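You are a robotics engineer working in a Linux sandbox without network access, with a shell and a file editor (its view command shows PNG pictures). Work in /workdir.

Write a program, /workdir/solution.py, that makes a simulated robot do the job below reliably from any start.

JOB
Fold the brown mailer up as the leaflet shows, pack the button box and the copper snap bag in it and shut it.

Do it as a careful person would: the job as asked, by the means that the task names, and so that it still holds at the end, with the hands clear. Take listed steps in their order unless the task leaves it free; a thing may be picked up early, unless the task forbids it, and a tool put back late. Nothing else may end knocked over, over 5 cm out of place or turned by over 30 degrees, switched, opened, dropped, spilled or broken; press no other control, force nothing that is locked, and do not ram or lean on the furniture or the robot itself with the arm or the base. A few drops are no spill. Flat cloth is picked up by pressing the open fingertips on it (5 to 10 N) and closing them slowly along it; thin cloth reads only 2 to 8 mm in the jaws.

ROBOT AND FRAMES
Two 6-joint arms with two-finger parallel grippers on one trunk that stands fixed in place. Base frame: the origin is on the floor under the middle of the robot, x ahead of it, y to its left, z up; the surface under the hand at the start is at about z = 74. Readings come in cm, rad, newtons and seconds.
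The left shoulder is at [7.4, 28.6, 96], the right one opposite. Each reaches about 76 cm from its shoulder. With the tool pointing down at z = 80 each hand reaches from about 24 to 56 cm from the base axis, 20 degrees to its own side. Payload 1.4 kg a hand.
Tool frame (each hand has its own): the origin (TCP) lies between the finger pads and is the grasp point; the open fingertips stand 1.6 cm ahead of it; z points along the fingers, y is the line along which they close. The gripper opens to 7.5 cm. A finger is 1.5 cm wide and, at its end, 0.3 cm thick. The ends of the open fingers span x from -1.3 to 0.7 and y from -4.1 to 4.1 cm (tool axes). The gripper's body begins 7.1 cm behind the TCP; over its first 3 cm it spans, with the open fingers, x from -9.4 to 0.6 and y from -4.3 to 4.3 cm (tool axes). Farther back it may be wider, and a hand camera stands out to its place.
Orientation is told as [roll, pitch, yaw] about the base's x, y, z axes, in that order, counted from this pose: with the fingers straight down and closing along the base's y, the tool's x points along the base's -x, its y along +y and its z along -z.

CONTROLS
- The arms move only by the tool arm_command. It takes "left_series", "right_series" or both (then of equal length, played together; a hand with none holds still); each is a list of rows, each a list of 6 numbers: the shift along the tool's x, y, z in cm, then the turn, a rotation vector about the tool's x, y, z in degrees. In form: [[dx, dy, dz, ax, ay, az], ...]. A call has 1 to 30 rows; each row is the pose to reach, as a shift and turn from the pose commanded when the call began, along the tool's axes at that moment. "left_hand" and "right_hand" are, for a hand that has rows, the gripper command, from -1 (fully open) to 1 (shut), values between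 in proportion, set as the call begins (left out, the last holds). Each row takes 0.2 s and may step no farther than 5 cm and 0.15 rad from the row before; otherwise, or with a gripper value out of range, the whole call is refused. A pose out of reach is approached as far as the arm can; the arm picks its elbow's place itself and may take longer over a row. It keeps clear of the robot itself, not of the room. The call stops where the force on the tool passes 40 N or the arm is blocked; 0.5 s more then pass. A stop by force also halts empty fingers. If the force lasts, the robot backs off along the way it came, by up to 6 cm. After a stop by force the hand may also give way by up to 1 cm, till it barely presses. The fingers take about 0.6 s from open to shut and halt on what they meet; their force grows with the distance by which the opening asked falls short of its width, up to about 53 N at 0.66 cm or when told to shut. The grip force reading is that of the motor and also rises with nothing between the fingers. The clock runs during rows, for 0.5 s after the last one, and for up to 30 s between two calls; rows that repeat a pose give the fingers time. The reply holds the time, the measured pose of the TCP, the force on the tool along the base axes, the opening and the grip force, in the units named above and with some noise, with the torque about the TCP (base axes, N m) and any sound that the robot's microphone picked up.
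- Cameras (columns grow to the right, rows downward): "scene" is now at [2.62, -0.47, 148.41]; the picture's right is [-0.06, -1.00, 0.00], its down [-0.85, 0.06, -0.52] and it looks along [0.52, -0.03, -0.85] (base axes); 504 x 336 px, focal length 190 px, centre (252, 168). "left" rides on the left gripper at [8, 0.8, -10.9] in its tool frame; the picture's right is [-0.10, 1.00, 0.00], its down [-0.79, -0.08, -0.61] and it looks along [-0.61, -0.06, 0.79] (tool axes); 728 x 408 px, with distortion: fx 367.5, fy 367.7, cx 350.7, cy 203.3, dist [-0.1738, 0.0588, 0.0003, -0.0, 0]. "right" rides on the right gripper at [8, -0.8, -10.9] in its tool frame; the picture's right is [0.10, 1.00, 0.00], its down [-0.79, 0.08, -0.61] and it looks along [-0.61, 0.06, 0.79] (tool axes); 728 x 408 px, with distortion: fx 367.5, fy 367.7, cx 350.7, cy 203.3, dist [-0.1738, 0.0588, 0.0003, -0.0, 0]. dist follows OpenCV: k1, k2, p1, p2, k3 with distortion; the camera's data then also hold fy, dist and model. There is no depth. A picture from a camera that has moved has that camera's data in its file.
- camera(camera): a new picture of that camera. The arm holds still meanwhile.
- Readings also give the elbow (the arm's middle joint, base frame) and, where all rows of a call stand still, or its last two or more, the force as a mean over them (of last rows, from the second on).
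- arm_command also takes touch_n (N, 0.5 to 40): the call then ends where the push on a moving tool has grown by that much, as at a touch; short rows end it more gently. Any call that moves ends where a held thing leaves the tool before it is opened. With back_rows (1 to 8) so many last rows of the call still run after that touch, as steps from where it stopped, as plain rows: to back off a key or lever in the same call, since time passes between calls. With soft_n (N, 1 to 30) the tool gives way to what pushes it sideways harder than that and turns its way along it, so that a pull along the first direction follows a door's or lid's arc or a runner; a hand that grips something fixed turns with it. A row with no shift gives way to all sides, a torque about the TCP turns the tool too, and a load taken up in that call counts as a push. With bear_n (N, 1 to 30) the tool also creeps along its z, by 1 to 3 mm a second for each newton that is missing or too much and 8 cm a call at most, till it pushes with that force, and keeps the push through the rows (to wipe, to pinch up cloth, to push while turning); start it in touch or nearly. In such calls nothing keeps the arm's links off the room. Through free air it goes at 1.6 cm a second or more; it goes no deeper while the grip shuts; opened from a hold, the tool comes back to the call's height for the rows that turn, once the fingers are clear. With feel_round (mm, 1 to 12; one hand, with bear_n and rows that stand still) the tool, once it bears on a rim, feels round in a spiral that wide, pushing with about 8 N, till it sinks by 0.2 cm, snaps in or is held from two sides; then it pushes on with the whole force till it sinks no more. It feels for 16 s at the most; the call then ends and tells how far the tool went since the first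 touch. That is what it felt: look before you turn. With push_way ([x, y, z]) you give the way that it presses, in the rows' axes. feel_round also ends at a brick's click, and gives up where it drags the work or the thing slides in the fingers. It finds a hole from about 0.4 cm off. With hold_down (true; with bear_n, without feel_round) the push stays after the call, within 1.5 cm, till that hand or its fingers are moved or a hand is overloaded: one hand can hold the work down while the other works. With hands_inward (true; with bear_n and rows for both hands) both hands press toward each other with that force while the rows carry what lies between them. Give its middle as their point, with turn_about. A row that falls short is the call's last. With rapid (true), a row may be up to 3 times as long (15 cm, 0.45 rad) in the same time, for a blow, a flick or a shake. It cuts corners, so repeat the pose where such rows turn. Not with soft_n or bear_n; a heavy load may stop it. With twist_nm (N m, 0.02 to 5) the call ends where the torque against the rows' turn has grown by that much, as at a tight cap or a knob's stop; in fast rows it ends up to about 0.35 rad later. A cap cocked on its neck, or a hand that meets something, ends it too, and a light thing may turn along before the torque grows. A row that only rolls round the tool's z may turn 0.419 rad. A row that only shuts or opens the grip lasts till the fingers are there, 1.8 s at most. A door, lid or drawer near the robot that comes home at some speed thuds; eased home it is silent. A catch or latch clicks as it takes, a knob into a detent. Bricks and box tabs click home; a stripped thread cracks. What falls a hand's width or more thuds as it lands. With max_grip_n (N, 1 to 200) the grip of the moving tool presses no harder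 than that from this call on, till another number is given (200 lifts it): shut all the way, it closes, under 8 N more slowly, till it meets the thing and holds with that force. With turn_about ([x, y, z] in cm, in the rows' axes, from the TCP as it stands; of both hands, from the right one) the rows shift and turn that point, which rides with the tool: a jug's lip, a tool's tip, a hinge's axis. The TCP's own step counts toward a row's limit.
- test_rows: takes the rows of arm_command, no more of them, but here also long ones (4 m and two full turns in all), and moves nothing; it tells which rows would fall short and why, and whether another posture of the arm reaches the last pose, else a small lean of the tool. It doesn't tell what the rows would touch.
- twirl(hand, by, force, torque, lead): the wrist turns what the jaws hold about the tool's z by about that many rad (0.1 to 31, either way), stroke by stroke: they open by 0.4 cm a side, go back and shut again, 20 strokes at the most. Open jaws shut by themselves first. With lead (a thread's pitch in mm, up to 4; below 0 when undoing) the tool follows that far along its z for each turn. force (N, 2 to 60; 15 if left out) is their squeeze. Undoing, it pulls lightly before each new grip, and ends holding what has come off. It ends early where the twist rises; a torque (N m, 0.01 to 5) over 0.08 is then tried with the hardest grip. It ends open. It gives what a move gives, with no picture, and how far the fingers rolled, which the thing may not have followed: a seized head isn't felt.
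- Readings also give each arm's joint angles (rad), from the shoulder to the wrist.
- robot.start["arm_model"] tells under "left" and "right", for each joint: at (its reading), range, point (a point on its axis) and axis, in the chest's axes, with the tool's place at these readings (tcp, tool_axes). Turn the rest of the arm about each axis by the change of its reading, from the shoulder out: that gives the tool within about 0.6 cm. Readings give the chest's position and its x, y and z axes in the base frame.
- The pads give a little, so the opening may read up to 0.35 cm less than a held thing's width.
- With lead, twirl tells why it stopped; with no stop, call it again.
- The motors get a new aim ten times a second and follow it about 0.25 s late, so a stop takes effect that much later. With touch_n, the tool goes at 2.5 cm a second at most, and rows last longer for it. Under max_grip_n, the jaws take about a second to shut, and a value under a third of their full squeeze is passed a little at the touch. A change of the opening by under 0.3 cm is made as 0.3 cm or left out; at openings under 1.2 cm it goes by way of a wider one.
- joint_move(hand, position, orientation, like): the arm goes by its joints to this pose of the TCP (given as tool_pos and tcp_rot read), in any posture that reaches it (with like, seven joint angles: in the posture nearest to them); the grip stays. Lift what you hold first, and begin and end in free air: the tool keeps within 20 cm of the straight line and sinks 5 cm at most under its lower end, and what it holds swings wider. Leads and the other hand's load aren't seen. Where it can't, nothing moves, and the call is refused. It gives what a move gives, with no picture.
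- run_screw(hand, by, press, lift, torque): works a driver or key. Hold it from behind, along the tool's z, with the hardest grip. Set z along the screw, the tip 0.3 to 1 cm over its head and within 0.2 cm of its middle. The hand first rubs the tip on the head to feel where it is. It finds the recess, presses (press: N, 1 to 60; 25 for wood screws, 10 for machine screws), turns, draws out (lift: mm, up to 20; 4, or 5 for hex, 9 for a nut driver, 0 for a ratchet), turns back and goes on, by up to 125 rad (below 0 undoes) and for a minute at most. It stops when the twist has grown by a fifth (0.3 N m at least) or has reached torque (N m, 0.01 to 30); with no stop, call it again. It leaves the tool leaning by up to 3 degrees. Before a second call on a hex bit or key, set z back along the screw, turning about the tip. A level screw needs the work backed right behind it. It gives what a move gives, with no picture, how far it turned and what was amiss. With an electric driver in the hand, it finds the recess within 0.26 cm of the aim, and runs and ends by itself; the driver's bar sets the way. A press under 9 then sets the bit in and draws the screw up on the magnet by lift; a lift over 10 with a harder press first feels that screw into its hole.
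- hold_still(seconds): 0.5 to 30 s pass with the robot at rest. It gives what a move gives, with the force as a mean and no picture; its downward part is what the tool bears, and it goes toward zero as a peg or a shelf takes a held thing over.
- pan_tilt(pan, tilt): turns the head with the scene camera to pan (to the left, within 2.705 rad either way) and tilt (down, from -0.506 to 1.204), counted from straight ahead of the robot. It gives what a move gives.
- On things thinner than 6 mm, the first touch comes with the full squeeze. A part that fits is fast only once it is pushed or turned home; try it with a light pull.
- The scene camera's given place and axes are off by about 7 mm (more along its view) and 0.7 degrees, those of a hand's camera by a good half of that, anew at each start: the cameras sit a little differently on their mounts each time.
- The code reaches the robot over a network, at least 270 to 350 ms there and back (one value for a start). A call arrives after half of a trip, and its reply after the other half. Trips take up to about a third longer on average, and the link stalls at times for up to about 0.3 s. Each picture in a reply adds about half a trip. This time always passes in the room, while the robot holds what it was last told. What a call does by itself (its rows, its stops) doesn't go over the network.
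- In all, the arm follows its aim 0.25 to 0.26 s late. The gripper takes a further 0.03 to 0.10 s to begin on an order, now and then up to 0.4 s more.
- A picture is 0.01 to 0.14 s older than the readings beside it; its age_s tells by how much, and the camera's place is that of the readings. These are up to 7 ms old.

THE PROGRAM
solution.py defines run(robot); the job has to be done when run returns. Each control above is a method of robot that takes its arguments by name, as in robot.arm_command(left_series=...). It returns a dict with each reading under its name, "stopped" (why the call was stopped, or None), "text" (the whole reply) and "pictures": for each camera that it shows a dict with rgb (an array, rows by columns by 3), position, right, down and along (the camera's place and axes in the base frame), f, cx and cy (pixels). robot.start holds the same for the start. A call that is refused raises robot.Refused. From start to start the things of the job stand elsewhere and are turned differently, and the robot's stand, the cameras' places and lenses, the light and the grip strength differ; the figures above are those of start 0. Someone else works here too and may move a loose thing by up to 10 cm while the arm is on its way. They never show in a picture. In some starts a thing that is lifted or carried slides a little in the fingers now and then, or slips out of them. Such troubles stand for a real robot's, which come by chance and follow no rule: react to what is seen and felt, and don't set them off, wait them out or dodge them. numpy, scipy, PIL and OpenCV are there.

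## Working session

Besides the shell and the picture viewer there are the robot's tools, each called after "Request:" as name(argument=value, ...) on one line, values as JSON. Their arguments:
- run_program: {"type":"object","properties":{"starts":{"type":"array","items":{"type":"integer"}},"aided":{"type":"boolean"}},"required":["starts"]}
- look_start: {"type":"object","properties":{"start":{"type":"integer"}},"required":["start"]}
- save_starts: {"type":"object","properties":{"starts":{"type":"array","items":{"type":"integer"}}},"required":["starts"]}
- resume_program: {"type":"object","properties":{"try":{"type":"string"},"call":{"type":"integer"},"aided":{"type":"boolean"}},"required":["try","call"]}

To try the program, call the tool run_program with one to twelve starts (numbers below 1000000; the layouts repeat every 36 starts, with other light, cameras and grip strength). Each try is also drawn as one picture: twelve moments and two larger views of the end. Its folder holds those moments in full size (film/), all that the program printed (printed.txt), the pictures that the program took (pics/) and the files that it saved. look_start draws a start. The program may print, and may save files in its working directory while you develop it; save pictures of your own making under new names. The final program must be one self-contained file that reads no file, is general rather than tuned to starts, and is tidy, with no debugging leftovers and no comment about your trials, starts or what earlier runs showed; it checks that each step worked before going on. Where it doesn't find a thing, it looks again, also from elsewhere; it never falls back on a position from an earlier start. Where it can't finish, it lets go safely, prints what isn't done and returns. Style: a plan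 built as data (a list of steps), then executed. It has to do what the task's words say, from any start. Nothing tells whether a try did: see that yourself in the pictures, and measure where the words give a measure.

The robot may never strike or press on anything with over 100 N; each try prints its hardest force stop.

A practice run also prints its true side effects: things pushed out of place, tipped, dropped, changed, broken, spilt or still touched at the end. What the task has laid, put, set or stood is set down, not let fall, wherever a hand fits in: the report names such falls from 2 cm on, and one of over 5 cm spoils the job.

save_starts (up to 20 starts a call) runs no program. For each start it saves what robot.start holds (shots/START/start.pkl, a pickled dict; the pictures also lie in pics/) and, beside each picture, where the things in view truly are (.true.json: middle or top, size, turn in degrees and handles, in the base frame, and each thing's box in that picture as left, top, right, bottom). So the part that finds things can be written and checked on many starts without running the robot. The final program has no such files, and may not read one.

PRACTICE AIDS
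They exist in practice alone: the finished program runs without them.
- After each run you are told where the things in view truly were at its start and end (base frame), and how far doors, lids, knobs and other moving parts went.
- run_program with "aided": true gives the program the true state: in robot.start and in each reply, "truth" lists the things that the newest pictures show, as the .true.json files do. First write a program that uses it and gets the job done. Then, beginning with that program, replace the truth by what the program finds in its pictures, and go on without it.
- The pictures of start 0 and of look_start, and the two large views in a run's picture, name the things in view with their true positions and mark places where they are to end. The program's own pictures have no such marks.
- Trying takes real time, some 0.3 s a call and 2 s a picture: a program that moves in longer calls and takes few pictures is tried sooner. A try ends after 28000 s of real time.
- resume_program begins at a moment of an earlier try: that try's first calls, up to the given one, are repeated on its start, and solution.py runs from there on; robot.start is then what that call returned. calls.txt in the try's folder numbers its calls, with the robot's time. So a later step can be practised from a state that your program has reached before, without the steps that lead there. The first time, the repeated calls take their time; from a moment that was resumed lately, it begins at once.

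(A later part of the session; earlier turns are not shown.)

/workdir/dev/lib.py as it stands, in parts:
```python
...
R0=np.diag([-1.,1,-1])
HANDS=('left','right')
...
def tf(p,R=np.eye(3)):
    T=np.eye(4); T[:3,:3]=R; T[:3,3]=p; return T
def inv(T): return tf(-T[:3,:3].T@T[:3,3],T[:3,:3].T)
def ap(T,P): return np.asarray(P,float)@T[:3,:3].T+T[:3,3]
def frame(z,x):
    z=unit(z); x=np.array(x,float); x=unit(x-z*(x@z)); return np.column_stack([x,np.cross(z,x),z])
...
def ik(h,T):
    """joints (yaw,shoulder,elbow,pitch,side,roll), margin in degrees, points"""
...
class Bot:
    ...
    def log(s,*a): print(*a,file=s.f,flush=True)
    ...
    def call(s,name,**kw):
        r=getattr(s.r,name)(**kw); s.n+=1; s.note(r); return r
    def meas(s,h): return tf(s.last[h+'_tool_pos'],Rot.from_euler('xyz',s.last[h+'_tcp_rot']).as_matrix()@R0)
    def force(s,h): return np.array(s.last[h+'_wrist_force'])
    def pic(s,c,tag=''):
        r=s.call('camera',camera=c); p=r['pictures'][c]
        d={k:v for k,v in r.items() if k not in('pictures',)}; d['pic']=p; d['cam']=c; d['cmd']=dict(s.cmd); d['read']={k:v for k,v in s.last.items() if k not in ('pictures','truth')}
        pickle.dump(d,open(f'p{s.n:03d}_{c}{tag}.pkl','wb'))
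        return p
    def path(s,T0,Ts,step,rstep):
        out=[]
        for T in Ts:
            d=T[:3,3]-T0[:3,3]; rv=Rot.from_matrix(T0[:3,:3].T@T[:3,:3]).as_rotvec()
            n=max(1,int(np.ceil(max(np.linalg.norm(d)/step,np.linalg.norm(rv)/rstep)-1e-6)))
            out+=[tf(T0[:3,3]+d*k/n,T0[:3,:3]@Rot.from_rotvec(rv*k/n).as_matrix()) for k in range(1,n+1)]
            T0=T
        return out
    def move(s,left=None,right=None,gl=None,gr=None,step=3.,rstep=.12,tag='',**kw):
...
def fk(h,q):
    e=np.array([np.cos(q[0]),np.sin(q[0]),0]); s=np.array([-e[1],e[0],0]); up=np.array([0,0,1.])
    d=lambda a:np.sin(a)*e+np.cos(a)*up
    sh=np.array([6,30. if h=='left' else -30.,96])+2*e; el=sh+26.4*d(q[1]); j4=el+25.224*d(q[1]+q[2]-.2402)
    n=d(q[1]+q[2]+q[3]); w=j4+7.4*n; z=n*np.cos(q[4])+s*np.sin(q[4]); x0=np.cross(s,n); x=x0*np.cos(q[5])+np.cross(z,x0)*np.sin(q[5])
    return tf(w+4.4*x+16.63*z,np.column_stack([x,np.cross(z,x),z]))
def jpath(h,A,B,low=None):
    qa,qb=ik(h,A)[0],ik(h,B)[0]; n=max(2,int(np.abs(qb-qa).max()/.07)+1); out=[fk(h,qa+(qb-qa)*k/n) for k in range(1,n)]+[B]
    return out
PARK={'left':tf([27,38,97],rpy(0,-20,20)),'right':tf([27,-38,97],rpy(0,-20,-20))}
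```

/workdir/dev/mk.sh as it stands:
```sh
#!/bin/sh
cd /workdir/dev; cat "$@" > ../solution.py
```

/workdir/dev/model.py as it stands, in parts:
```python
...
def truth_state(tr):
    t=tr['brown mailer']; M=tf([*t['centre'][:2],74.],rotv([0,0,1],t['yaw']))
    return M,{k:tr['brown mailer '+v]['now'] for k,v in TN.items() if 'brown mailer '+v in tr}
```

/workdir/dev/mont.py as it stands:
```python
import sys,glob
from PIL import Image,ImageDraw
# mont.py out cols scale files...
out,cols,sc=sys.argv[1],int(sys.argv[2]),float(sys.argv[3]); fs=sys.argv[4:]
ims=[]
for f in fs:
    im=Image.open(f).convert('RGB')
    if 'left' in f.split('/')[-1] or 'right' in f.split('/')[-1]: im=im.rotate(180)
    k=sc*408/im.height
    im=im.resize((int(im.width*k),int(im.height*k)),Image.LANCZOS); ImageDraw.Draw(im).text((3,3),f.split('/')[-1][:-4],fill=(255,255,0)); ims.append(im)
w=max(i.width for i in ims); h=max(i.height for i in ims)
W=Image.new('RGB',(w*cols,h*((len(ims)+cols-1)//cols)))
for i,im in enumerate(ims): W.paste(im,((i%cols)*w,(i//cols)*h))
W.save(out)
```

```bash
cd /workdir; cat > dev/arm.py <<'EOF'
SAG=np.array([0,.04,.03,.7,.65,0]); PLAY=np.array([.17,.04,0,.02,.07,.05]); BAND=np.array([.29,.82,.55,.45,.38,.47])
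def twist(x): return tf(x[:3],Rot.from_rotvec(x[3:6],degrees=True).as_matrix())
def chain(h,q):
    e=np.array([np.cos(q[0]),np.sin(q[0]),0]); s=np.array([-e[1],e[0],0]); up=np.array([0,0,1.])
    d=lambda a:np.sin(a)*e+np.cos(a)*up
    b=np.array([6,30. if h=='left' else -30.,96]); sh=b+2*e; el=sh+26.4*d(q[1]); j4=el+25.224*d(q[1]+q[2]-.2402)
    n=d(q[1]+q[2]+q[3]); w=j4+7.4*n; z=n*np.cos(q[4])+s*np.sin(q[4])
    return np.array([b,sh,el,j4,w,w]),np.array([up,s,s,s,np.cross(n,s),z])
def grav(h,q):
    pt,ax=chain(h,q); T=fk(h,q)
    ms=[(1,1.2,(pt[1]+pt[2])/2),(2,1.0,(pt[2]+pt[3])/2),(3,.4,(pt[3]+pt[4])/2),(4,.4,pt[4]),(5,.8,ap(T,[-3,0,-10]))]
    return np.array([sum(np.cross(c-pt[j],[0,0,-9.81*m])@ax[j] for k,m,c in ms if k>=j)/100 for j in range(6)])
def true_pose(h,q,way,x):
    return tf([35,0,74])@twist(x[6:12])@tf([-35,0,-74])@fk(h,q+np.radians(x[:6]+SAG*grav(h,q)-PLAY*way))
EOF
cat > dev/t9.py <<'EOF'
for f in('lib','cam','model','fit','arm'): exec(open(f'dev/{f}.py').read())
from scipy.optimize import least_squares
D=pickle.load(open('dev/pnp.pkl','rb')); out={}
def read(d): h=d['h']; return tf(d['read'][h+'_tool_pos'],Rot.from_euler('xyz',d['read'][h+'_tcp_rot']).as_matrix()@R0)
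for run in sorted({d['run'] for d in D}):
    for h in HANDS:
        S=[d for d in D if d['run']==run and d['h']==h]; q0=ik(h,PARK[h])[0]
        for d in S: d['q']=ik(h,read(d))[0]; d['dir']=np.tanh((d['q']-q0)/.02); q0=d['q']
        S=[d for d in S if d['n']>125]
        pred=lambda x,d:true_pose(h,d['q'],d['dir'],x)@inv(read(d))@d['C0']@twist(x[12:])
        def err(x,d): E=inv(d['C'])@pred(x,d); return np.r_[E[:3,3],Rot.from_matrix(E[:3,:3]).as_rotvec(degrees=True)]
        for d in S: d['L']=np.linalg.cholesky(np.linalg.inv(np.linalg.inv(d['H'])+np.diag(np.array([.04]*3+[.08]*3)**2))).T
        sg=np.array([1,1,1,2,2,2]+[.8,.5,.4,.4,.8,.6]+[.25,.25,.6,.2,.2,.2])
        r=least_squares(lambda x:np.concatenate([d['L']@err(x,d) for d in S]+[x/sg]),np.zeros(18),loss='soft_l1'); out[run[14:],h]=r.x
        print(run[14:],h,r.x,np.sqrt(np.diag(np.linalg.inv(r.jac.T@r.jac)))[12:])
pickle.dump(out,open('dev/cal.pkl','wb'))
EOF
python dev/t9.py
cat > dev/bot2.py <<'EOF'
class Bot2(Bot):
    """works in true poses"""
    def __init__(s,robot,cal):
        super().__init__(robot); s.cal=cal; s.way={h:np.zeros(6) for h in HANDS}; s.goal={h:s.true(h) for h in HANDS}; s.M=np.eye(4)
    def q(s,h): return ik(h,s.meas(h))[0]
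    def true(s,h): return true_pose(h,s.q(h),s.way[h],s.cal[h])
    def joints(s,h,T,way):
        A=T
        for _ in range(3): q,m,_=ik(h,A); A=A@inv(true_pose(h,q,way,s.cal[h]))@T
        return ik(h,A)[:2]
    def run(s,left=None,right=None,step=1.5,rstep=.1,tag='',fresh=False,**kw):
        P={}
        for h,v in (('left',left),('right',right)):
            if v is None: continue
            if fresh: s.goal[h]=s.true(h)
            v=[s.M@T for T in ([v] if np.ndim(v)==2 else v)]; way=s.way[h]; q0=s.joints(h,s.goal[h],way)[0]; P[h]=[]; worst=99
            for T in s.path(s.goal[h],v,step,rstep):
                q,m=s.joints(h,T,s.way[h]); way=np.clip(way+np.degrees(q-q0)/.15,-1,1); q0=q; worst=min(worst,m.min())
                P[h].append(fk(h,q+np.radians((BAND+PLAY)*way-PLAY*s.way[h])))
            if worst<1: s.log('LIMIT',tag,h,worst,m)
            s.way[h]=way; s.goal[h]=v[-1]
        ok=s.move(**P,step=4.9,rstep=.149,tag=tag,**kw)
        if not ok:
            for h in P: s.goal[h]=s.true(h)
        return ok
    def do(s,h,T,g=None,**kw): return s.run(**{h:T,'g'+h[0]:g},**kw)
    def fly(s,h,T,g=None):
        s.do(h,[inv(s.M)@A for A in jpath(h,s.goal[h],s.M@T)],g,step=4,rstep=.125,tag='fly')
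    def tip(s,h,side=0): return ap(inv(s.M)@s.true(h),[0,side*s.last[h+'_finger_gap']/2,1.6])
    def sync(s): s.M=truth_state(s.truth)[0]
    def ang(s): return ' '.join(f'{k}={v:.0f}' for k,v in truth_state(s.truth)[1].items() if abs(v)>=.5)
    def look(s,h,tag='',side=0):
        M=truth_state(s.truth)[0]; D=inv(s.M)@M
        s.log('>',tag,'|',s.ang(),'| tip',s.tip(h,side),'F',(s.M[:3,:3].T@s.force(h)).round(0),'gap',s.last[h+'_finger_gap'],s.last[h+'_grasp_force'],'slid',D[:2,3].round(1),round(np.degrees(np.arctan2(D[1,0],D[0,0])),1))
def pose(p,z,x,tip=(0,0,1.6)):
    R=frame(z,x); return tf(np.array(p,float)-R@np.array(tip),R)
def grip(gap): return float(np.clip(1-gap/3.75,-1,1))
sind=lambda a:np.sin(np.radians(a)); cosd=lambda a:np.cos(np.radians(a))
def start(robot,n):
    c=pickle.load(open('/workdir/dev/cal.pkl','rb')); return Bot2(robot,{h:c[str(n),h] for h in HANDS})
EOF
cat > dev/e4.py <<'EOF'
def run(robot):
    b=start(robot,21); h='right'
    b.run(left=jpath('left',b.goal['left'],PARK['left']),right=jpath('right',b.goal['right'],PARK['right']),step=4,rstep=.125)
    b.pic('scene'); b.sync()
    R=lambda u,w,t,y=0,v=2.5:pose([u,v,w],[-sind(t),0,-cosd(t)],[0,-1,0],(0,y,1.6))
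    b.fly(h,R(14.6,3,2.3,3.75),-1); b.look(h,'hover',1)
    for w in (1,.6,.3,0,-.5,-1,-1.5):
        b.do(h,R(14.6,w,2.3,3.75),step=.4); b.look(h,f'w {w}',1)
    b.do(h,[R(14.6,-1.5,2.3,3.75)]*6,1,max_grip_n=4); b.look(h,'pinch',1); b.pic(h); b.pic('scene')
    for t in (-5,-15,-30,-45,-60):
        b.do(h,R(14.6+.1,-1.5,t,b.last[h+'_finger_gap']/2),rstep=.05); b.look(h,f't {t}',1)
    b.pic(h); b.pic('scene')
    b.do(h,[R(14.6,-1.5,t,3.5)]*3,-1,max_grip_n=200); b.look(h,'open',1)
    b.do(h,[R(12,5,t,3.75),R(12,9,0,3.75)]); b.look(h,'free',1)
EOF
sh dev/mk.sh lib.py model.py arm.py bot2.py e4.py
```

```text
21 left [-0.25  0.27 -0.29 -2.73 -0.12 -2.12 -1.1   0.48  0.21  0.   -0.79 -0.16  0.04 -0.03 -0.87 -0.43  0.05  0.01] [0.05 0.04 0.05 0.05 0.13 0.16]
21 right [-0.08  0.4  -0.31  1.98 -0.49  2.8   0.94 -0.02  0.19  0.17 -0.91  0.18  0.32  0.26  0.5  -0.07  0.19  0.1 ] [0.06 0.05 0.07 0.05 0.17 0.21]
3 left [-0.06  0.47  0.15  2.76  0.12 -0.29  1.84 -0.14  0.02  0.33 -1.23 -0.14  0.02 -0.21 -0.53 -0.02 -0.06 -0.05] [0.05 0.04 0.04 0.05 0.13 0.17]
3 right [ 0.22  0.49 -0.    1.29 -2.24 -1.65  0.84  0.49  0.39 -0.12 -1.03 -0.   -0.22 -0.26  0.83 -0.06  0.13  0.11] [0.06 0.04 0.06 0.04 0.15 0.2 ]
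31 left [ 0.32  0.16  0.47  1.78 -0.96 -0.4   1.36  0.14  0.09  0.18 -0.82 -0.2   0.03 -0.44 -0.22 -0.04  0.07  0.04] [0.05 0.03 0.04 0.04 0.13 0.16]
31 right [-0.05  0.19 -0.13  0.26 -0.61 -0.04  0.31  0.09  0.28 -0.16 -0.55  0.01  0.03  0.06 -0.29  0.17  0.16  0.11] [0.06 0.04 0.08 0.05 0.16 0.2 ]
```

Request:
run_program(starts=[21], aided=true)

```text
start 21: the program ran to its end; ended at 37 s after 22 calls; force stops 1, the hardest at 44 N; side effects: order box right side is still touched; picture: runs/017_start21/film.png
truly, at the start (base frame, cm): brown mailer middle [36.0, 1.3, 74.1], turned -105.0 degrees; button box middle [47.9, -27.6, 74.9], turned 140.0 degrees; brown mailer inside top [36.4, 1.2, 74.3], turned -105.0 degrees; copper snap bag middle [57.6, 23.5, 74.9], turned 25.0 degrees; brown mailer right inner wall middle [31.2, -16.7, 74.1], turned to -0.0 degrees (shut 90.0, open 0.0); brown mailer right wall top middle [32.1, -13.5, 74.1], turned to -0.0 degrees (shut 90.0, open 0.0); brown mailer right outer wall middle [32.9, -10.2, 74.1], turned to -0.0 degrees (shut 90.0, open 0.0); brown mailer right back ear middle [41.0, -11.2, 74.1], turned to 0.0 degrees (shut 90.0, open 0.0); brown mailer right front ear middle [25.4, -7.0, 74.1], turned to -0.0 degrees (shut 90.0, open 0.0); brown mailer right lid wing middle [49.1, -12.5, 74.1], turned to 0.0 degrees (shut 90.0, open 0.0); brown mailer back wall middle [43.9, -0.8, 74.1], turned to -0.0 degrees (shut 90.0, open 0.0); brown mailer front wall middle [28.1, 3.4, 74.1], turned to 0.0 degrees (shut 90.0, open 0.0); brown mailer lid middle [51.7, -2.9, 74.1], turned to -0.0 degrees (shut 90.0, open 0.0); brown mailer tuck flap middle [59.1, -4.8, 74.1], turned to -0.0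 degrees (shut 90.0, open 0.0); brown mailer left back ear middle [46.5, 9.6, 74.1], turned to 0.0 degrees (shut 90.0, open 0.0); brown mailer left outer wall middle [39.0, 12.8, 74.1], turned to -0.0 degrees (shut 90.0, open 0.0)
truly, at the end (base frame, cm): brown mailer middle [36.2, 0.3, 74.3], turned -103.0 degrees; button box middle [47.9, -27.6, 74.9], turned 140.0 degrees; brown mailer inside top [36.6, 0.2, 74.5], turned -103.0 degrees; copper snap bag middle [57.6, 23.5, 74.9], turned 25.0 degrees; brown mailer right back ear middle [41.6, -12.0, 74.2], turned to 0.8 degrees (shut 90.0, open 0.0); brown mailer right outer wall middle [33.5, -11.3, 74.3], turned to 0.0 degrees (shut 90.0, open 0.0); brown mailer right wall top middle [32.7, -14.6, 74.3], turned to 1.1 degrees (shut 90.0, open 0.0); brown mailer right inner wall middle [32.0, -17.8, 74.4], turned to -0.1 degrees (shut 90.0, open 0.0); brown mailer right lid wing middle [49.7, -13.1, 74.2], turned to 0.1 degrees (shut 90.0, open 0.0); brown mailer right front ear middle [25.9, -8.3, 74.6], turned to 0.1 degrees (shut 90.0, open 0.0); brown mailer back wall middle [44.2, -1.6, 74.2], turned to 2.0 degrees (shut 90.0, open 0.0); brown mailer lid middle [52.0, -3.4, 74.2], turned to 0.1 degrees (shut 90.0, open 0.0); brown mailer front wall middle [28.3, 2.2, 74.6], turned to -0.0 degrees (shut 90.0, open 0.0); brown mailer tuck flap middle [59.5, -5.2, 74.2], turned to 0.0 degrees (shut 90.0, open 0.0); brown mailer left back ear middle [46.5, 8.9, 74.2], turned to 0.0 degrees (shut 90.0, open 0.0); brown mailer left outer wall middle [39.0, 11.9, 74.3], turned to 0.0 degrees (shut 90.0, open 0.0)
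truly, parts that move: brown mailer right inner wall turns from 90 (shut) to 0 (open) degrees: -0 at the start, -0.1 to -0 on the way, -0.1 at the end; brown mailer right wall top turns from 90 (shut) to 0 (open) degrees: -0 at the start, -0 to 1.1 on the way, 1.1 at the end; brown mailer right outer wall turns from 90 (shut) to 0 (open) degrees: -0 at the start, -0.1 to 0.2 on the way, 0 at the end; brown mailer right back ear turns from 90 (shut) to 0 (open) degrees: 0 at the start, 0 to 0.8 on the way, 0.8 at the end; brown mailer right front ear turns from 90 (shut) to 0 (open) degrees: -0 at the start, -0 to 0.1 on the way, 0.1 at the end; brown mailer right lid wing turns from 90 (shut) to 0 (open) degrees: 0 at the start, 0 to 0.1 on the way, 0.1 at the end; brown mailer back wall turns from 90 (shut) to 0 (open) degrees: -0 at the start, -0 to 2 on the way, 2 at the end; brown mailer front wall turns from 90 (shut) to 0 (open) degrees: 0 at the start, 0 to 0 on the way, -0 at the end
```

```bash
cd /workdir; R=$(ls -d runs/* | tail -1); grep -v '^#' $R/log.txt; grep -i 'stop\|reach' $R/log.txt | cut -c1-250;  python dev/mont.py v/a.png 2 1 $(ls $R/pics/*.png | tail -4)
```

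```text
> hover |  | tip [14.58  2.54  3.04] F [ 4. -3.  1.] gap 7.49 0.1 slid [0. 0.] 0.0
> w 1 |  | tip [14.63  2.39  0.9 ] F [-1.  0.  2.] gap 7.49 0.0 slid [0. 0.] 0.0
> w 0.6 |  | tip [14.58  2.36  0.46] F [ 1. -0.  2.] gap 7.49 0.1 slid [0. 0.] 0.0
> w 0.3 |  | tip [14.58  2.37  0.2 ] F [1. 1. 3.] gap 7.49 0.1 slid [0. 0.] 0.0
> w 0 |  | tip [14.58  2.37  0.17] F [1. 1. 6.] gap 7.49 0.1 slid [0. 0.] 0.0
> w -0.5 |  | tip [14.57  2.37  0.15] F [1. 1. 8.] gap 7.49 0.2 slid [0. 0.] 0.0
> w -1 |  | tip [14.58  2.37  0.09] F [ 1. -0. 12.] gap 7.49 0.1 slid [0. 0.] 0.0
> w -1.5 |  | tip [14.58  2.37  0.05] F [ 1. -1. 16.] gap 7.49 0.1 slid [0. 0.] 0.0
> pinch |  | tip [14.82  2.34  0.01] F [ 2. -1. 17.] gap 7.23 3.0 slid [0.1 0. ] 0.0
> t -5 | topR=1 | tip [15.16  2.46  0.04] F [ 3. -0. 11.] gap 5.25 0.0 slid [0.4 0. ] 0.0
> t -15 | topR=1 | tip [15.75  2.53  0.12] F [ 3. -2.  8.] gap 2.46 0.0 slid [1.  0.2] 0.0
> t -30 | topR=1 | tip [16.43  2.53  0.22] F [ 4. -2.  5.] gap 0.06 0.1 slid [1.6 0.1] 0.0
> t -45 | topR=1 | tip [14.85  3.22  0.17] F [11. -5.  9.] gap 0.03 0.0 slid [1.5 0.2] 0.0
LIMIT  right -31.277194504528655 [107.47  17.19 -20.69 -31.28  59.21  50.16]
> t -60 | topR=1 | tip [14.84  3.26  0.11] F [ 20. -13.  14.] gap 0.0 0.0 slid [1.5 0.2] 0.0
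LIMIT  right -22.476930102775018 [108.69  31.29  21.95 -22.48  58.21  50.95]
> open | back=2 topR=1 bearR=1 | tip [12.37  5.37  0.31] F [-0.  1.  1.] gap 6.98 0.1 slid [0.9 0.4] 2.0
LIMIT  right -42.097496309809635 [123.55  94.39  67.87  40.24  87.32  81.36]
> free | back=2 topR=1 bearR=1 | tip [12.23  5.21  0.3 ] F [-5.  4.  2.] gap 6.98 0.1 slid [0.9 0.5] 2.0
#18 t33.3  r pos[ 34.87 -12.32  75.27] err[1.54 0.07 1.96] rerr[14.55 -3.81  2.64] F[-17.4 -16.1  14.3] gap0.0  right hand out of reach, approached as far as the arm can: row 2 (row 2: joint 4 at its end (1 is at the shoulder); short by 0.2 cm and 0.
#21 t35.9  r pos[ 37.13 -12.86  77.96] err[3.49 0.57 1.8 ] rerr[14.33 -4.91  9.86] F[1.  0.  1.3] gap6.98 stopped in row 2 (right hand): the force on the tool passed its limit at 44 N (t right hand out of reach, approached as far as the arm can: row 
#22 t37.0  r pos[ 37.06 -12.8   77.99] err[ 2.81  1.52 -6.98] rerr[-46.71   6.77   6.81] F[5.3 3.3 1.6] gap6.98  right hand out of reach, approached as far as the arm can: row 1 (row 1: joint 4 at its end (1 is at the shoulder); short by 1.1 cm and 0
```

```bash
cd /workdir; cat > dev/e4.py <<'EOF'
def run(robot):
    b=start(robot,21); h='right'
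    b.run(left=jpath('left',b.goal['left'],PARK['left']),right=jpath('right',b.goal['right'],PARK['right']),step=4,rstep=.125)
    b.pic('scene'); b.sync()
    R=lambda u,w,t,y=0,v=2.5:pose([u,v,w],[-sind(t),0,-cosd(t)],[0,-1,0],(0,y,1.6))
    b.fly(h,R(14.45,3,2.3,3.75),-1); b.look(h,'hover',1)
    b.do(h,R(14.45,-1.5,2.3,3.75),step=.5); b.look(h,f'down',1)
    b.do(h,[R(14.45,-1.5,2.3,3.75)]*2,grip(6.7)); b.look(h,'pinch',1)
    for t in (-2,-6,-10,-15,-22,-30):
        b.do(h,R(14.8,-1.5,t,3.35),rstep=.04); b.look(h,f't {t}',1)
    b.pic(h)
    b.do(h,[R(14.8,-.5,t,3.35)]*2,-1); b.look(h,'open',1)
    b.do(h,[R(15,3,t,3.75),R(15,9,0,3.75)]); b.look(h,'free',1)
    b.pic('scene'); b.sync()
    L=lambda w:pose([-5,0,w],[.35,0,-1],[0,-1,0])
    b.fly('left',L(3),1); b.do('left',L(-1.2),step=.6); b.look('left','hold')
    b.do(h,R(24,6,55),1); b.do(h,R(23,.45,55)); b.look(h,'ready')
    b.do(h,R(20.3,.45,55),step=.5); b.look(h,'under')
    A=lambda a,r=11:R(8.83+r*cosd(a)+.4*sind(a),.15+r*sind(a),55)
    last=5
    for a in (30,60,90,120):
        b.do(h,[A(x) for x in np.arange(last,a+1,5)]); b.look(h,f'at {a}')
        last=max(5,a-45)
        b.do(h,[A(x) for x in np.arange(a,last-1,-5)]); b.look(h,f'back {a}')
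    b.pic(h); b.pic('scene')
EOF
sh dev/mk.sh lib.py model.py arm.py bot2.py e4.py
cat > dev/show.sh <<'EOF'
#!/bin/sh
# show.sh [n pictures]
cd /workdir; R=$(ls -d runs/* | tail -1); grep -v '^#' $R/log.txt; grep -i 'stop\|reach' $R/log.txt | sed 's/pos\[.*gap[0-9.]*//' | cut -c1-220; cat $R/printed.txt | tail -8
python dev/mont.py v/a.png 2 1 $(ls $R/pics/*.png | tail -${1:-2})
EOF
```

```text
(no output)
```

Request:
run_program(starts=[21], aided=true)

```text
start 21: the program ran to its end; ended at 65 s after 30 calls; force stops 0; side effects: order box is still touched; picture: runs/018_start21/film.png
truly, at the start (base frame, cm): brown mailer middle [36.0, 1.3, 74.1], turned -105.0 degrees; button box middle [47.9, -27.6, 74.9], turned 140.0 degrees; brown mailer inside top [36.4, 1.2, 74.3], turned -105.0 degrees; copper snap bag middle [57.6, 23.5, 74.9], turned 25.0 degrees; brown mailer right inner wall middle [31.2, -16.7, 74.1], turned to -0.0 degrees (shut 90.0, open 0.0); brown mailer right wall top middle [32.1, -13.5, 74.1], turned to -0.0 degrees (shut 90.0, open 0.0); brown mailer right outer wall middle [32.9, -10.2, 74.1], turned to -0.0 degrees (shut 90.0, open 0.0); brown mailer right back ear middle [41.0, -11.2, 74.1], turned to 0.0 degrees (shut 90.0, open 0.0); brown mailer right front ear middle [25.4, -7.0, 74.1], turned to -0.0 degrees (shut 90.0, open 0.0); brown mailer right lid wing middle [49.1, -12.5, 74.1], turned to 0.0 degrees (shut 90.0, open 0.0); brown mailer back wall middle [43.9, -0.8, 74.1], turned to -0.0 degrees (shut 90.0, open 0.0); brown mailer front wall middle [28.1, 3.4, 74.1], turned to 0.0 degrees (shut 90.0, open 0.0); brown mailer lid middle [51.7, -2.9, 74.1], turned to -0.0 degrees (shut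 90.0, open 0.0); brown mailer tuck flap middle [59.1, -4.8, 74.1], turned to -0.0 degrees (shut 90.0, open 0.0); brown mailer left back ear middle [46.5, 9.6, 74.1], turned to 0.0 degrees (shut 90.0, open 0.0); brown mailer left outer wall middle [39.0, 12.8, 74.1], turned to -0.0 degrees (shut 90.0, open 0.0)
truly, at the end (base frame, cm): brown mailer middle [35.9, 1.1, 74.1], turned -105.0 degrees; button box middle [47.9, -27.6, 74.9], turned 140.0 degrees; brown mailer inside top [36.3, 1.0, 74.3], turned -105.0 degrees; copper snap bag middle [57.6, 23.5, 74.9], turned 25.0 degrees; brown mailer left outer wall middle [38.9, 12.6, 74.1], turned to 0.0 degrees (shut 90.0, open 0.0); brown mailer left front ear middle [30.9, 13.5, 74.2], turned to 0.0 degrees (shut 90.0, open 0.0); brown mailer front wall middle [28.0, 3.2, 74.1], turned to 0.0 degrees (shut 90.0, open 0.0); brown mailer left back ear middle [46.4, 9.4, 74.2], turned to 0.0 degrees (shut 90.0, open 0.0); brown mailer back wall middle [43.8, -1.0, 74.1], turned to 0.0 degrees (shut 90.0, open 0.0); brown mailer left wall top middle [39.8, 15.9, 74.2], turned to -0.0 degrees (shut 90.0, open 0.0); brown mailer right outer wall middle [32.9, -10.4, 74.1], turned to -0.0 degrees (shut 90.0, open 0.0); brown mailer right wall top middle [32.0, -13.7, 74.2], turned to 0.7 degrees (shut 90.0, open 0.0); brown mailer right inner wall middle [31.2, -16.9, 74.2], turned to -0.1 degrees (shut 90.0, open 0.0); brown mailer right back ear middle [40.9, -11.4, 74.2], turned to 0.0 degrees (shut 90.0, open 0.0); brown mailer left inner wall middle [40.6, 19.0, 74.2], turned to -0.0 degrees (shut 90.0, open 0.0); brown mailer right front ear middle [25.4, -7.3, 74.2], turned to -0.0 degrees (shut 90.0, open 0.0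)
truly, parts that move: brown mailer right inner wall turns from 90 (shut) to 0 (open) degrees: -0 at the start, -0.1 to 9.5 on the way, -0.1 at the end; brown mailer right wall top turns from 90 (shut) to 0 (open) degrees: -0 at the start, -0 to 10.2 on the way, 0.7 at the end; brown mailer right outer wall turns from 90 (shut) to 0 (open) degrees: -0 at the start, -0.1 to -0 on the way, -0 at the end; brown mailer right back ear turns from 90 (shut) to 0 (open) degrees: 0 at the start, 0 to 0 on the way, 0 at the end; brown mailer right front ear turns from 90 (shut) to 0 (open) degrees: -0 at the start, -0 to -0 on the way, -0 at the end; brown mailer right lid wing turns from 90 (shut) to 0 (open) degrees: 0 at the start, 0 to 0 on the way, 0 at the end; brown mailer back wall turns from 90 (shut) to 0 (open) degrees: -0 at the start, -0 to -0 on the way, 0 at the end; brown mailer front wall turns from 90 (shut) to 0 (open) degrees: 0 at the start, 0 to 0 on the way, 0 at the end
```

```bash
sh /workdir/dev/show.sh 4
```

```text
> hover |  | tip [14.35  2.65  3.  ] F [ 3. -2.  2.] gap 7.49 0.1 slid [0. 0.] 0.0
> down |  | tip [14.43  2.33  0.07] F [ 3. -2. 16.] gap 7.49 0.1 slid [0. 0.] 0.0
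> pinch |  | tip [14.9   2.31  0.01] F [ 3. -2. 15.] gap 6.78 6.2 slid [ 0.2 -0. ] 0.0
> t -2 | topR=2 innerR=2 | tip [14.9   2.32  0.03] F [ 5. -2. 12.] gap 6.78 5.3 slid [ 0.2 -0. ] 0.0
> t -6 | topR=5 innerR=4 | tip [14.89  2.36  0.03] F [ 4. -3. 13.] gap 6.78 4.7 slid [ 0.2 -0. ] 0.0
> t -10 | topR=7 innerR=7 | tip [14.87  2.35  0.06] F [ 4. -2. 11.] gap 6.75 3.1 slid [ 0.2 -0. ] 0.0
> t -15 | topR=10 innerR=10 | tip [14.88  2.36  0.09] F [ 4. -2. 10.] gap 6.72 2.7 slid [ 0.2 -0. ] 0.0
> t -22 | topR=0 | tip [14.88  2.35  0.11] F [ 4. -3. 10.] gap 6.66 0.1 slid [ 0.2 -0. ] 0.0
> t -30 | topR=0 | tip [14.91  2.29  0.16] F [ 4. -3.  8.] gap 6.66 0.1 slid [ 0.2 -0. ] 0.0
> open | topR=1 | tip [14.85  2.32  0.29] F [-1.  2.  1.] gap 7.46 0.0 slid [ 0.2 -0. ] 0.0
> free | topR=1 | tip [15.02  2.54  8.95] F [-1.  0. -0.] gap 7.46 0.1 slid [ 0.2 -0. ] 0.0
> hold | topR=1 | tip [-4.95 -0.23  0.08] F [-2. -2.  9.] gap 0.0 45.8 slid [0. 0.] 0.0
> ready | topR=1 | tip [23.01  2.07  0.38] F [ 0. -1.  1.] gap 0.0 44.1 slid [0. 0.] 0.0
> under | topR=1 | tip [20.28  2.47  0.55] F [ 2.  3. -4.] gap 0.0 44.9 slid [0. 0.] 0.0
> at 30 | topR=1 | tip [18.58  2.35  5.75] F [ 1.  2. -2.] gap 0.0 43.9 slid [0. 0.] 0.0
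> back 30 | topR=1 | tip [19.83  2.49  0.99] F [-0. -2.  3.] gap 0.0 44.3 slid [0. 0.] 0.0
> at 60 | topR=1 | tip [14.59  2.57  9.83] F [ 1.  0. -1.] gap 0.0 44.4 slid [0. 0.] 0.0
> back 60 | topR=1 | tip [19.56  2.5   2.93] F [-2. -3.  2.] gap 0.0 44.2 slid [0. 0.] 0.0
> at 90 | topR=1 | tip [ 9.22  2.46 11.08] F [ 3. -5.  2.] gap 0.0 44.3 slid [0. 0.] 0.0
> back 90 | topR=1 | tip [16.89  2.29  7.79] F [-1. -0.  2.] gap 0.0 44.2 slid [0. 0.] 0.0
> at 120 | topR=1 | tip [3.64 2.43 9.59] F [ 3. -3.  2.] gap 0.0 44.3 slid [0. 0.] 0.0
> back 120 | topR=1 | tip [12.14  2.48 10.77] F [-2.  2. -2.] gap 0.0 44.2 slid [0. 0.] 0.0
```

```bash
cd /workdir; python - <<'EOF'
s=open('dev/e4.py').read()
s=s.replace("R(14.45,-1.5,2.3,3.75),step","R(14.45,-2,2.3,3.75),step").replace("[R(14.45,-1.5,2.3,3.75)]*2,grip(6.7))","[R(14.45,-2,2.3,3.75)]*4,1,max_grip_n=9)")
s=s.replace("(-2,-6,-10,-15,-22,-30)","(-6,-15,-22,-30,-38)").replace("R(14.8,-1.5,t,3.35)","R(14.6,-2.5,t,b.last[h+'_finger_gap']/2)").replace("[R(14.8,-.5,t,3.35)]*2,-1)","[R(14.8,-.5,t,3.35)]*2,-1,max_grip_n=200)")
open('dev/e4.py','w').write(s)
EOF
sh dev/mk.sh lib.py model.py arm.py bot2.py e4.py
```

```text
(no output)
```

Request:
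run_program(starts=[21], aided=true)

```text
start 21: the program ran to its end; ended at 71 s after 29 calls; force stops 0; side effects: order box is still touched; order box right inner is still touched; picture: runs/019_start21/film.png
truly, at the start (base frame, cm): brown mailer middle [36.0, 1.3, 74.1], turned -105.0 degrees; button box middle [47.9, -27.6, 74.9], turned 140.0 degrees; brown mailer inside top [36.4, 1.2, 74.3], turned -105.0 degrees; copper snap bag middle [57.6, 23.5, 74.9], turned 25.0 degrees; brown mailer right inner wall middle [31.2, -16.7, 74.1], turned to -0.0 degrees (shut 90.0, open 0.0); brown mailer right wall top middle [32.1, -13.5, 74.1], turned to -0.0 degrees (shut 90.0, open 0.0); brown mailer right outer wall middle [32.9, -10.2, 74.1], turned to -0.0 degrees (shut 90.0, open 0.0); brown mailer right back ear middle [41.0, -11.2, 74.1], turned to 0.0 degrees (shut 90.0, open 0.0); brown mailer right front ear middle [25.4, -7.0, 74.1], turned to -0.0 degrees (shut 90.0, open 0.0); brown mailer right lid wing middle [49.1, -12.5, 74.1], turned to 0.0 degrees (shut 90.0, open 0.0); brown mailer back wall middle [43.9, -0.8, 74.1], turned to -0.0 degrees (shut 90.0, open 0.0); brown mailer front wall middle [28.1, 3.4, 74.1], turned to 0.0 degrees (shut 90.0, open 0.0); brown mailer lid middle [51.7, -2.9, 74.1], turned to -0.0 degrees (shut 90.0, open 0.0); brown mailer tuck flap middle [59.1, -4.8, 74.1], turned to -0.0 degrees (shut 90.0, open 0.0); brown mailer left back ear middle [46.5, 9.6, 74.1], turned to 0.0 degrees (shut 90.0, open 0.0); brown mailer left outer wall middle [39.0, 12.8, 74.1], turned to -0.0 degrees (shut 90.0, open 0.0)
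truly, at the end (base frame, cm): brown mailer middle [35.8, 1.4, 74.1], turned -104.0 degrees; button box middle [47.9, -27.6, 74.9], turned 140.0 degrees; brown mailer inside top [36.2, 1.3, 74.3], turned -104.0 degrees; copper snap bag middle [57.6, 23.5, 74.9], turned 25.0 degrees; brown mailer right inner wall middle [33.0, -10.0, 83.3], turned to 20.2 degrees (shut 90.0, open 0.0); brown mailer right wall top middle [33.0, -9.8, 80.0], turned to 2.4 degrees (shut 90.0, open 0.0); brown mailer left outer wall middle [38.7, 12.9, 74.1], turned to 0.0 degrees (shut 90.0, open 0.0); brown mailer left front ear middle [30.6, 13.8, 74.2], turned to 0.0 degrees (shut 90.0, open 0.0); brown mailer right outer wall middle [33.4, -8.4, 76.9], turned to 65.4 degrees (shut 90.0, open 0.0); brown mailer front wall middle [27.9, 3.4, 74.2], turned to 0.1 degrees (shut 90.0, open 0.0); brown mailer left back ear middle [46.2, 9.9, 74.2], turned to 0.0 degrees (shut 90.0, open 0.0); brown mailer left wall top middle [39.5, 16.2, 74.2], turned to 0.0 degrees (shut 90.0, open 0.0); brown mailer back wall middle [43.8, -0.6, 74.1], turned to 0.0 degrees (shut 90.0, open 0.0); brown mailer right back ear middle [41.0, -11.0, 74.2], turned to 0.0 degrees (shut 90.0, open 0.0); brown mailer left inner wall middle [40.3, 19.4, 74.2], turned to 0.0 degrees (shut 90.0, open 0.0); brown mailer right front ear middle [25.4, -7.1, 74.2], turned to 0.1 degrees (shut 90.0, open 0.0)
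truly, parts that move: brown mailer right inner wall turns from 90 (shut) to 0 (open) degrees: -0 at the start, -0.1 to 40.3 on the way, 20.2 at the end; brown mailer right wall top turns from 90 (shut) to 0 (open) degrees: -0 at the start, -0.8 to 9.8 on the way, 2.4 at the end; brown mailer right outer wall turns from 90 (shut) to 0 (open) degrees: -0 at the start, -0.2 to 105.8 on the way, 65.4 at the end; brown mailer right back ear turns from 90 (shut) to 0 (open) degrees: 0 at the start, 0 to 0 on the way, 0 at the end; brown mailer right front ear turns from 90 (shut) to 0 (open) degrees: -0 at the start, -0 to 0.1 on the way, 0.1 at the end; brown mailer right lid wing turns from 90 (shut) to 0 (open) degrees: 0 at the start, 0 to 0 on the way, 0 at the end; brown mailer back wall turns from 90 (shut) to 0 (open) degrees: -0 at the start, -0 to 0.1 on the way, 0 at the end; brown mailer front wall turns from 90 (shut) to 0 (open) degrees: 0 at the start, 0 to 0.1 on the way, 0.1 at the end
```

```bash
sh /workdir/dev/show.sh 4
```

```text
> hover |  | tip [14.34  2.63  2.92] F [ 3. -4.  0.] gap 7.49 0.1 slid [0. 0.] 0.0
> down |  | tip [14.43  2.34  0.02] F [ 2. -2. 21.] gap 7.49 0.1 slid [0. 0.] 0.0
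> pinch | topR=1 | tip [14.92  2.32 -0.03] F [ 4. -2. 20.] gap 6.82 6.6 slid [ 0.2 -0. ] 0.0
> t -6 | topR=5 innerR=5 | tip [15.06  2.38 -0.02] F [ 6. -1. 17.] gap 6.56 10.1 slid [ 0.2 -0. ] 0.0
> t -15 | topR=10 innerR=10 | tip [15.01  2.38  0.03] F [ 4. -2. 16.] gap 6.53 7.1 slid [ 0.2 -0. ] 0.0
> t -22 | topR=6 innerR=20 | tip [15.55  2.35  0.11] F [ 0.  0. 12.] gap 5.66 4.6 slid [-0.1 -0. ] 0.0
> t -30 | topR=5 innerR=30 | tip [15.58  2.34  0.11] F [ 4. -1. 11.] gap 5.57 5.9 slid [-0.1 -0. ] 0.0
> t -38 | topR=4 innerR=40 | tip [15.73  2.28  0.34] F [ 3. -2. 10.] gap 5.28 6.6 slid [-0.  -0.2] 1.0
> open | topR=-1 innerR=16 | tip [15.57  2.26  0.28] F [-5.  3.  2.] gap 7.46 0.1 slid [-0.  -0.2] 1.0
> free | topR=-1 innerR=16 | tip [14.97  2.63  9.01] F [-3.  3. -1.] gap 7.49 0.0 slid [-0.  -0.2] 1.0
> hold | topR=-1 innerR=16 | tip [-5.   -0.22  0.06] F [-2. -2.  9.] gap 0.0 41.1 slid [0. 0.] -0.0
> ready | topR=-1 innerR=16 | tip [22.99  2.21  0.39] F [ 1. -1.  2.] gap 0.0 46.3 slid [0. 0.] -0.0
> under | innerR=17 | tip [20.35  2.42  0.56] F [ 2.  2. -2.] gap 0.0 45.6 slid [0. 0.] -0.0
> at 30 | outerR=16 topR=7 innerR=27 | tip [18.71  2.35  5.44] F [ 2.  2. -2.] gap 0.0 46.0 slid [0. 0.] -0.0
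> back 30 | outerR=3 topR=2 innerR=19 | tip [19.92  2.61  0.98] F [-1. -2.  3.] gap 0.0 45.2 slid [0. 0.] -0.0
> at 60 | outerR=43 topR=8 innerR=29 | tip [14.86  2.58  9.6 ] F [ 1.  3. -3.] gap 0.0 46.3 slid [0. 0.] -0.0
> back 60 | outerR=18 topR=1 innerR=18 | tip [19.58  2.6   2.81] F [-1. -0.  3.] gap 0.0 45.9 slid [0. 0.] -0.0
> at 90 | outerR=74 topR=7 innerR=29 | tip [ 9.27  2.54 11.11] F [ 3. -4.  2.] gap 0.0 45.7 slid [0. 0.] -0.0
> back 90 | outerR=37 topR=2 innerR=19 | tip [16.96  2.27  7.67] F [-1.  0.  2.] gap 0.0 45.8 slid [0. 0.] -0.0
> at 120 | outerR=106 topR=6 innerR=26 | tip [3.68 2.5  9.69] F [ 4. -3.  2.] gap 0.0 45.8 slid [0. 0.] -0.0
> back 120 | outerR=65 topR=2 innerR=20 | tip [12.06  2.47 10.72] F [-2.  2. -1.] gap 0.0 46.7 slid [0. 0.] -0.0
```

```bash
cd /workdir; cat > dev/e5.py <<'EOF'
def run(robot):
    b=start(robot,21); h='right'
    b.pic('scene'); b.sync()
    R=lambda u,w,t,y=0,v=0:pose([u,v,w],[-sind(t),0,-cosd(t)],[0,-1,0],(0,y,1.6))
    b.do(h,[R(19,10,55),R(17,5,60)]); b.look(h,'free')
    A=lambda a,r=5:R(8.83+r*cosd(a)+.35*sind(a),.15+r*sind(a)-.35*cosd(a),np.interp(a,[60,120,170],[65,50,25]))
    last=45
    for a,wait in ((120,0),(120,20),(120,0),(140,0),(155,0),(168,0),(168,20)):
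        b.do(h,[A(x) for x in np.linspace(last,a,8)]); b.look(h,f'at {a}')
        if wait: b.call('hold_still',seconds=wait)
        last=a-75
        b.do(h,[A(x) for x in np.linspace(a,last,8)]); b.look(h,f'back {a}')
    b.call('hold_still',seconds=30); b.look(h,'wait')
    b.pic(h); b.pic('scene')
EOF
sh dev/mk.sh lib.py model.py arm.py bot2.py e5.py
```

```text
(no output)
```

Request:
resume_program(try="019_start21", call=27, aided=true)

```text
start 21: the program ran to its end; ended at 185 s after 21 calls; force stops 0; side effects: order box is still touched; order box right side is still touched; picture: runs/020_start21/film.png
truly, at the start (base frame, cm): brown mailer middle [36.0, 1.3, 74.1], turned -105.0 degrees; button box middle [47.9, -27.6, 74.9], turned 140.0 degrees; brown mailer inside top [36.4, 1.2, 74.3], turned -105.0 degrees; copper snap bag middle [57.6, 23.5, 74.9], turned 25.0 degrees; brown mailer right inner wall middle [31.2, -16.7, 74.1], turned to -0.0 degrees (shut 90.0, open 0.0); brown mailer right wall top middle [32.1, -13.5, 74.1], turned to -0.0 degrees (shut 90.0, open 0.0); brown mailer right outer wall middle [32.9, -10.2, 74.1], turned to -0.0 degrees (shut 90.0, open 0.0); brown mailer right back ear middle [41.0, -11.2, 74.1], turned to 0.0 degrees (shut 90.0, open 0.0); brown mailer right front ear middle [25.4, -7.0, 74.1], turned to -0.0 degrees (shut 90.0, open 0.0); brown mailer right lid wing middle [49.1, -12.5, 74.1], turned to 0.0 degrees (shut 90.0, open 0.0); brown mailer back wall middle [43.9, -0.8, 74.1], turned to -0.0 degrees (shut 90.0, open 0.0); brown mailer front wall middle [28.1, 3.4, 74.1], turned to 0.0 degrees (shut 90.0, open 0.0); brown mailer lid middle [51.7, -2.9, 74.1],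 turned to -0.0 degrees (shut 90.0, open 0.0); brown mailer tuck flap middle [59.1, -4.8, 74.1], turned to -0.0 degrees (shut 90.0, open 0.0); brown mailer left back ear middle [46.5, 9.6, 74.1], turned to 0.0 degrees (shut 90.0, open 0.0); brown mailer left outer wall middle [39.0, 12.8, 74.1], turned to -0.0 degrees (shut 90.0, open 0.0)
truly, at the end (base frame, cm): brown mailer middle [35.8, 1.3, 74.1], turned -104.0 degrees; button box middle [47.9, -27.6, 74.9], turned 140.0 degrees; brown mailer inside top [36.2, 1.2, 74.3], turned -104.0 degrees; copper snap bag middle [57.6, 23.5, 74.9], turned 25.0 degrees; brown mailer right wall top middle [33.7, -7.4, 80.6], turned to 1.0 degrees (shut 90.0, open 0.0); brown mailer right outer wall middle [33.7, -7.3, 77.2], turned to 88.5 degrees (shut 90.0, open 0.0); brown mailer right inner wall middle [33.9, -6.5, 83.8], turned to 18.0 degrees (shut 90.0, open 0.0); brown mailer left outer wall middle [38.7, 12.9, 74.1], turned to 0.0 degrees (shut 90.0, open 0.0); brown mailer right front ear middle [25.4, -7.1, 74.2], turned to 0.1 degrees (shut 90.0, open 0.0); brown mailer left front ear middle [30.6, 13.7, 74.2], turned to 0.0 degrees (shut 90.0, open 0.0); brown mailer front wall middle [27.9, 3.3, 74.1], turned to 0.0 degrees (shut 90.0, open 0.0); brown mailer left back ear middle [46.2, 9.8, 74.2], turned to 0.0 degrees (shut 90.0, open 0.0); brown mailer left wall top middle [39.5, 16.2, 74.2], turned to -0.0 degrees (shut 90.0, open 0.0); brown mailer back wall middle [43.8, -0.6, 74.1], turned to 0.0 degrees (shut 90.0, open 0.0); brown mailer right back ear middle [41.1, -11.0, 74.2], turned to 0.0 degrees (shut 90.0, open 0.0); brown mailer left inner wall middle [40.3, 19.4, 74.2], turned to -0.0 degrees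 (shut 90.0, open 0.0)
truly, parts that move: brown mailer right inner wall turns from 90 (shut) to 0 (open) degrees: -0 at the start, -0.1 to 40.3 on the way, 18 at the end; brown mailer right wall top turns from 90 (shut) to 0 (open) degrees: -0 at the start, -0.8 to 9.8 on the way, 1 at the end; brown mailer right outer wall turns from 90 (shut) to 0 (open) degrees: -0 at the start, -0.2 to 141.9 on the way, 88.5 at the end; brown mailer right back ear turns from 90 (shut) to 0 (open) degrees: 0 at the start, 0 to 0 on the way, 0 at the end; brown mailer right front ear turns from 90 (shut) to 0 (open) degrees: -0 at the start, -0 to 0.1 on the way, 0.1 at the end; brown mailer right lid wing turns from 90 (shut) to 0 (open) degrees: 0 at the start, 0 to 0 on the way, 0 at the end; brown mailer back wall turns from 90 (shut) to 0 (open) degrees: -0 at the start, -0 to 0.1 on the way, 0 at the end; brown mailer front wall turns from 90 (shut) to 0 (open) degrees: 0 at the start, 0 to 0.1 on the way, 0 at the end
```

```bash
sh /workdir/dev/show.sh 2
```

```text
> free | outerR=52 topR=1 innerR=18 | tip [17.3  -0.42  5.11] F [ 2. -0.  3.] gap 0.0 46.4 slid [0. 0.] -0.0
> at 120 | outerR=114 topR=1 innerR=18 | tip [ 6.9  -0.25  4.95] F [ 2. -2. -0.] gap 0.0 45.9 slid [0. 0.] -0.0
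> back 120 | outerR=58 topR=1 innerR=18 | tip [12.93 -0.56  3.39] F [-0. -0.  3.] gap 0.0 46.0 slid [0. 0.] -0.0
> at 120 | outerR=114 topR=1 innerR=18 | tip [ 6.86 -0.17  5.02] F [ 3. -2. -1.] gap 0.0 45.7 slid [0. 0.] -0.0
> back 120 | outerR=66 topR=1 innerR=18 | tip [12.97 -0.5   3.45] F [ 0. -1.  4.] gap 0.0 45.9 slid [0. 0.] -0.0
> at 120 | outerR=114 topR=1 innerR=18 | tip [ 6.89 -0.15  5.  ] F [ 2. -0. -3.] gap 0.0 46.0 slid [0. 0.] -0.0
> back 120 | outerR=66 topR=1 innerR=18 | tip [12.92 -0.37  3.49] F [-1. -2.  3.] gap 0.0 46.1 slid [0. 0.] -0.0
> at 140 | outerR=133 topR=1 innerR=18 | tip [ 5.35 -0.24  3.99] F [ 3. -1.  4.] gap 0.0 46.1 slid [0. 0.] -0.0
> back 140 | outerR=72 topR=1 innerR=18 | tip [11.5  -0.38  4.58] F [0. 0. 2.] gap 0.0 45.6 slid [0.1 0. ] -0.0
> at 155 | outerR=141 topR=1 innerR=18 | tip [ 4.87 -0.31  3.4 ] F [ 7. -2.  6.] gap 0.0 45.6 slid [0.1 0. ] -0.0
> back 155 | outerR=79 topR=1 innerR=18 | tip [10.23 -0.39  5.09] F [-0.  1.  2.] gap 0.0 46.2 slid [0.1 0. ] -0.0
> at 168 | outerR=142 topR=1 innerR=18 | tip [ 4.82 -0.36  3.23] F [13. -3. 13.] gap 0.0 45.3 slid [0.1 0. ] -0.0
> back 168 | outerR=90 topR=1 innerR=18 | tip [ 9.18 -0.29  5.17] F [-0. -1.  2.] gap 0.0 45.6 slid [0.1 0. ] -0.0
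> at 168 | outerR=142 topR=1 innerR=18 | tip [ 4.88 -0.37  3.18] F [11. -2. 14.] gap 0.0 45.8 slid [0.1 0. ] -0.0
> back 168 | outerR=90 topR=1 innerR=18 | tip [ 9.18 -0.41  5.22] F [-0. -0.  2.] gap 0.0 46.6 slid [0. 0.] -0.0
> wait | outerR=88 topR=1 innerR=18 | tip [ 9.29 -0.48  5.1 ] F [-1. -0.  2.] gap 0.0 46.1 slid [0.1 0. ] -0.0
```

```bash
cd /workdir; python - <<'EOF'
s=open('dev/e5.py').read()
a=s.index('    b.do(h,[R(19'); c=s.index("    b.pic(h); b.pic('scene')")
s=s[:a]+'''    A=lambda a,r=5:R(8.83+r*cosd(a)+.35*sind(a),.15+r*sind(a)-.35*cosd(a),np.interp(a,[60,120,170],[65,50,25]))
    b.do(h,[A(x) for x in np.linspace(90,60,4)]); b.look(h,'free')
    for wait in (1,2,4):
        b.do(h,[A(x) for x in np.linspace(60,152,8)]); b.look(h,f'at {wait}')
        for k in range(wait): b.call('hold_still',seconds=30)
        b.do(h,[A(x) for x in np.linspace(152,60,8)]); b.look(h,f'back')
    for k in range(3): b.call('hold_still',seconds=30); b.look(h,'wait')
    for k in range(4):
        b.do(h,[A(x) for x in np.linspace(60,152,8)]+[A(x) for x in np.linspace(152,60,8)]); b.look(h,f'cycle')
    b.do(h,[R(20,8,20),R(18,17,0),R(5,17,0),R(5,11,0)]); b.look(h,'inside')
    B=lambda a,r=11:R(8.83+r*cosd(a),.15+r*sind(a),0)
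    for a in (70,50,30,10):
        b.do(h,[B(x) for x in np.linspace(115,a,8)]); b.look(h,f'open {a}')
        b.do(h,[B(x) for x in np.linspace(a,115,8)]); b.look(h,f'back')
'''+s[c:]
open('dev/e5.py','w').write(s)
EOF
sh dev/mk.sh lib.py model.py arm.py bot2.py e5.py; tail -4 runs/020_start21/calls.txt
```

```text
45 152.6 s arm_command
46 183.4 s hold_still
47 183.8 s camera
48 184.3 s camera
```

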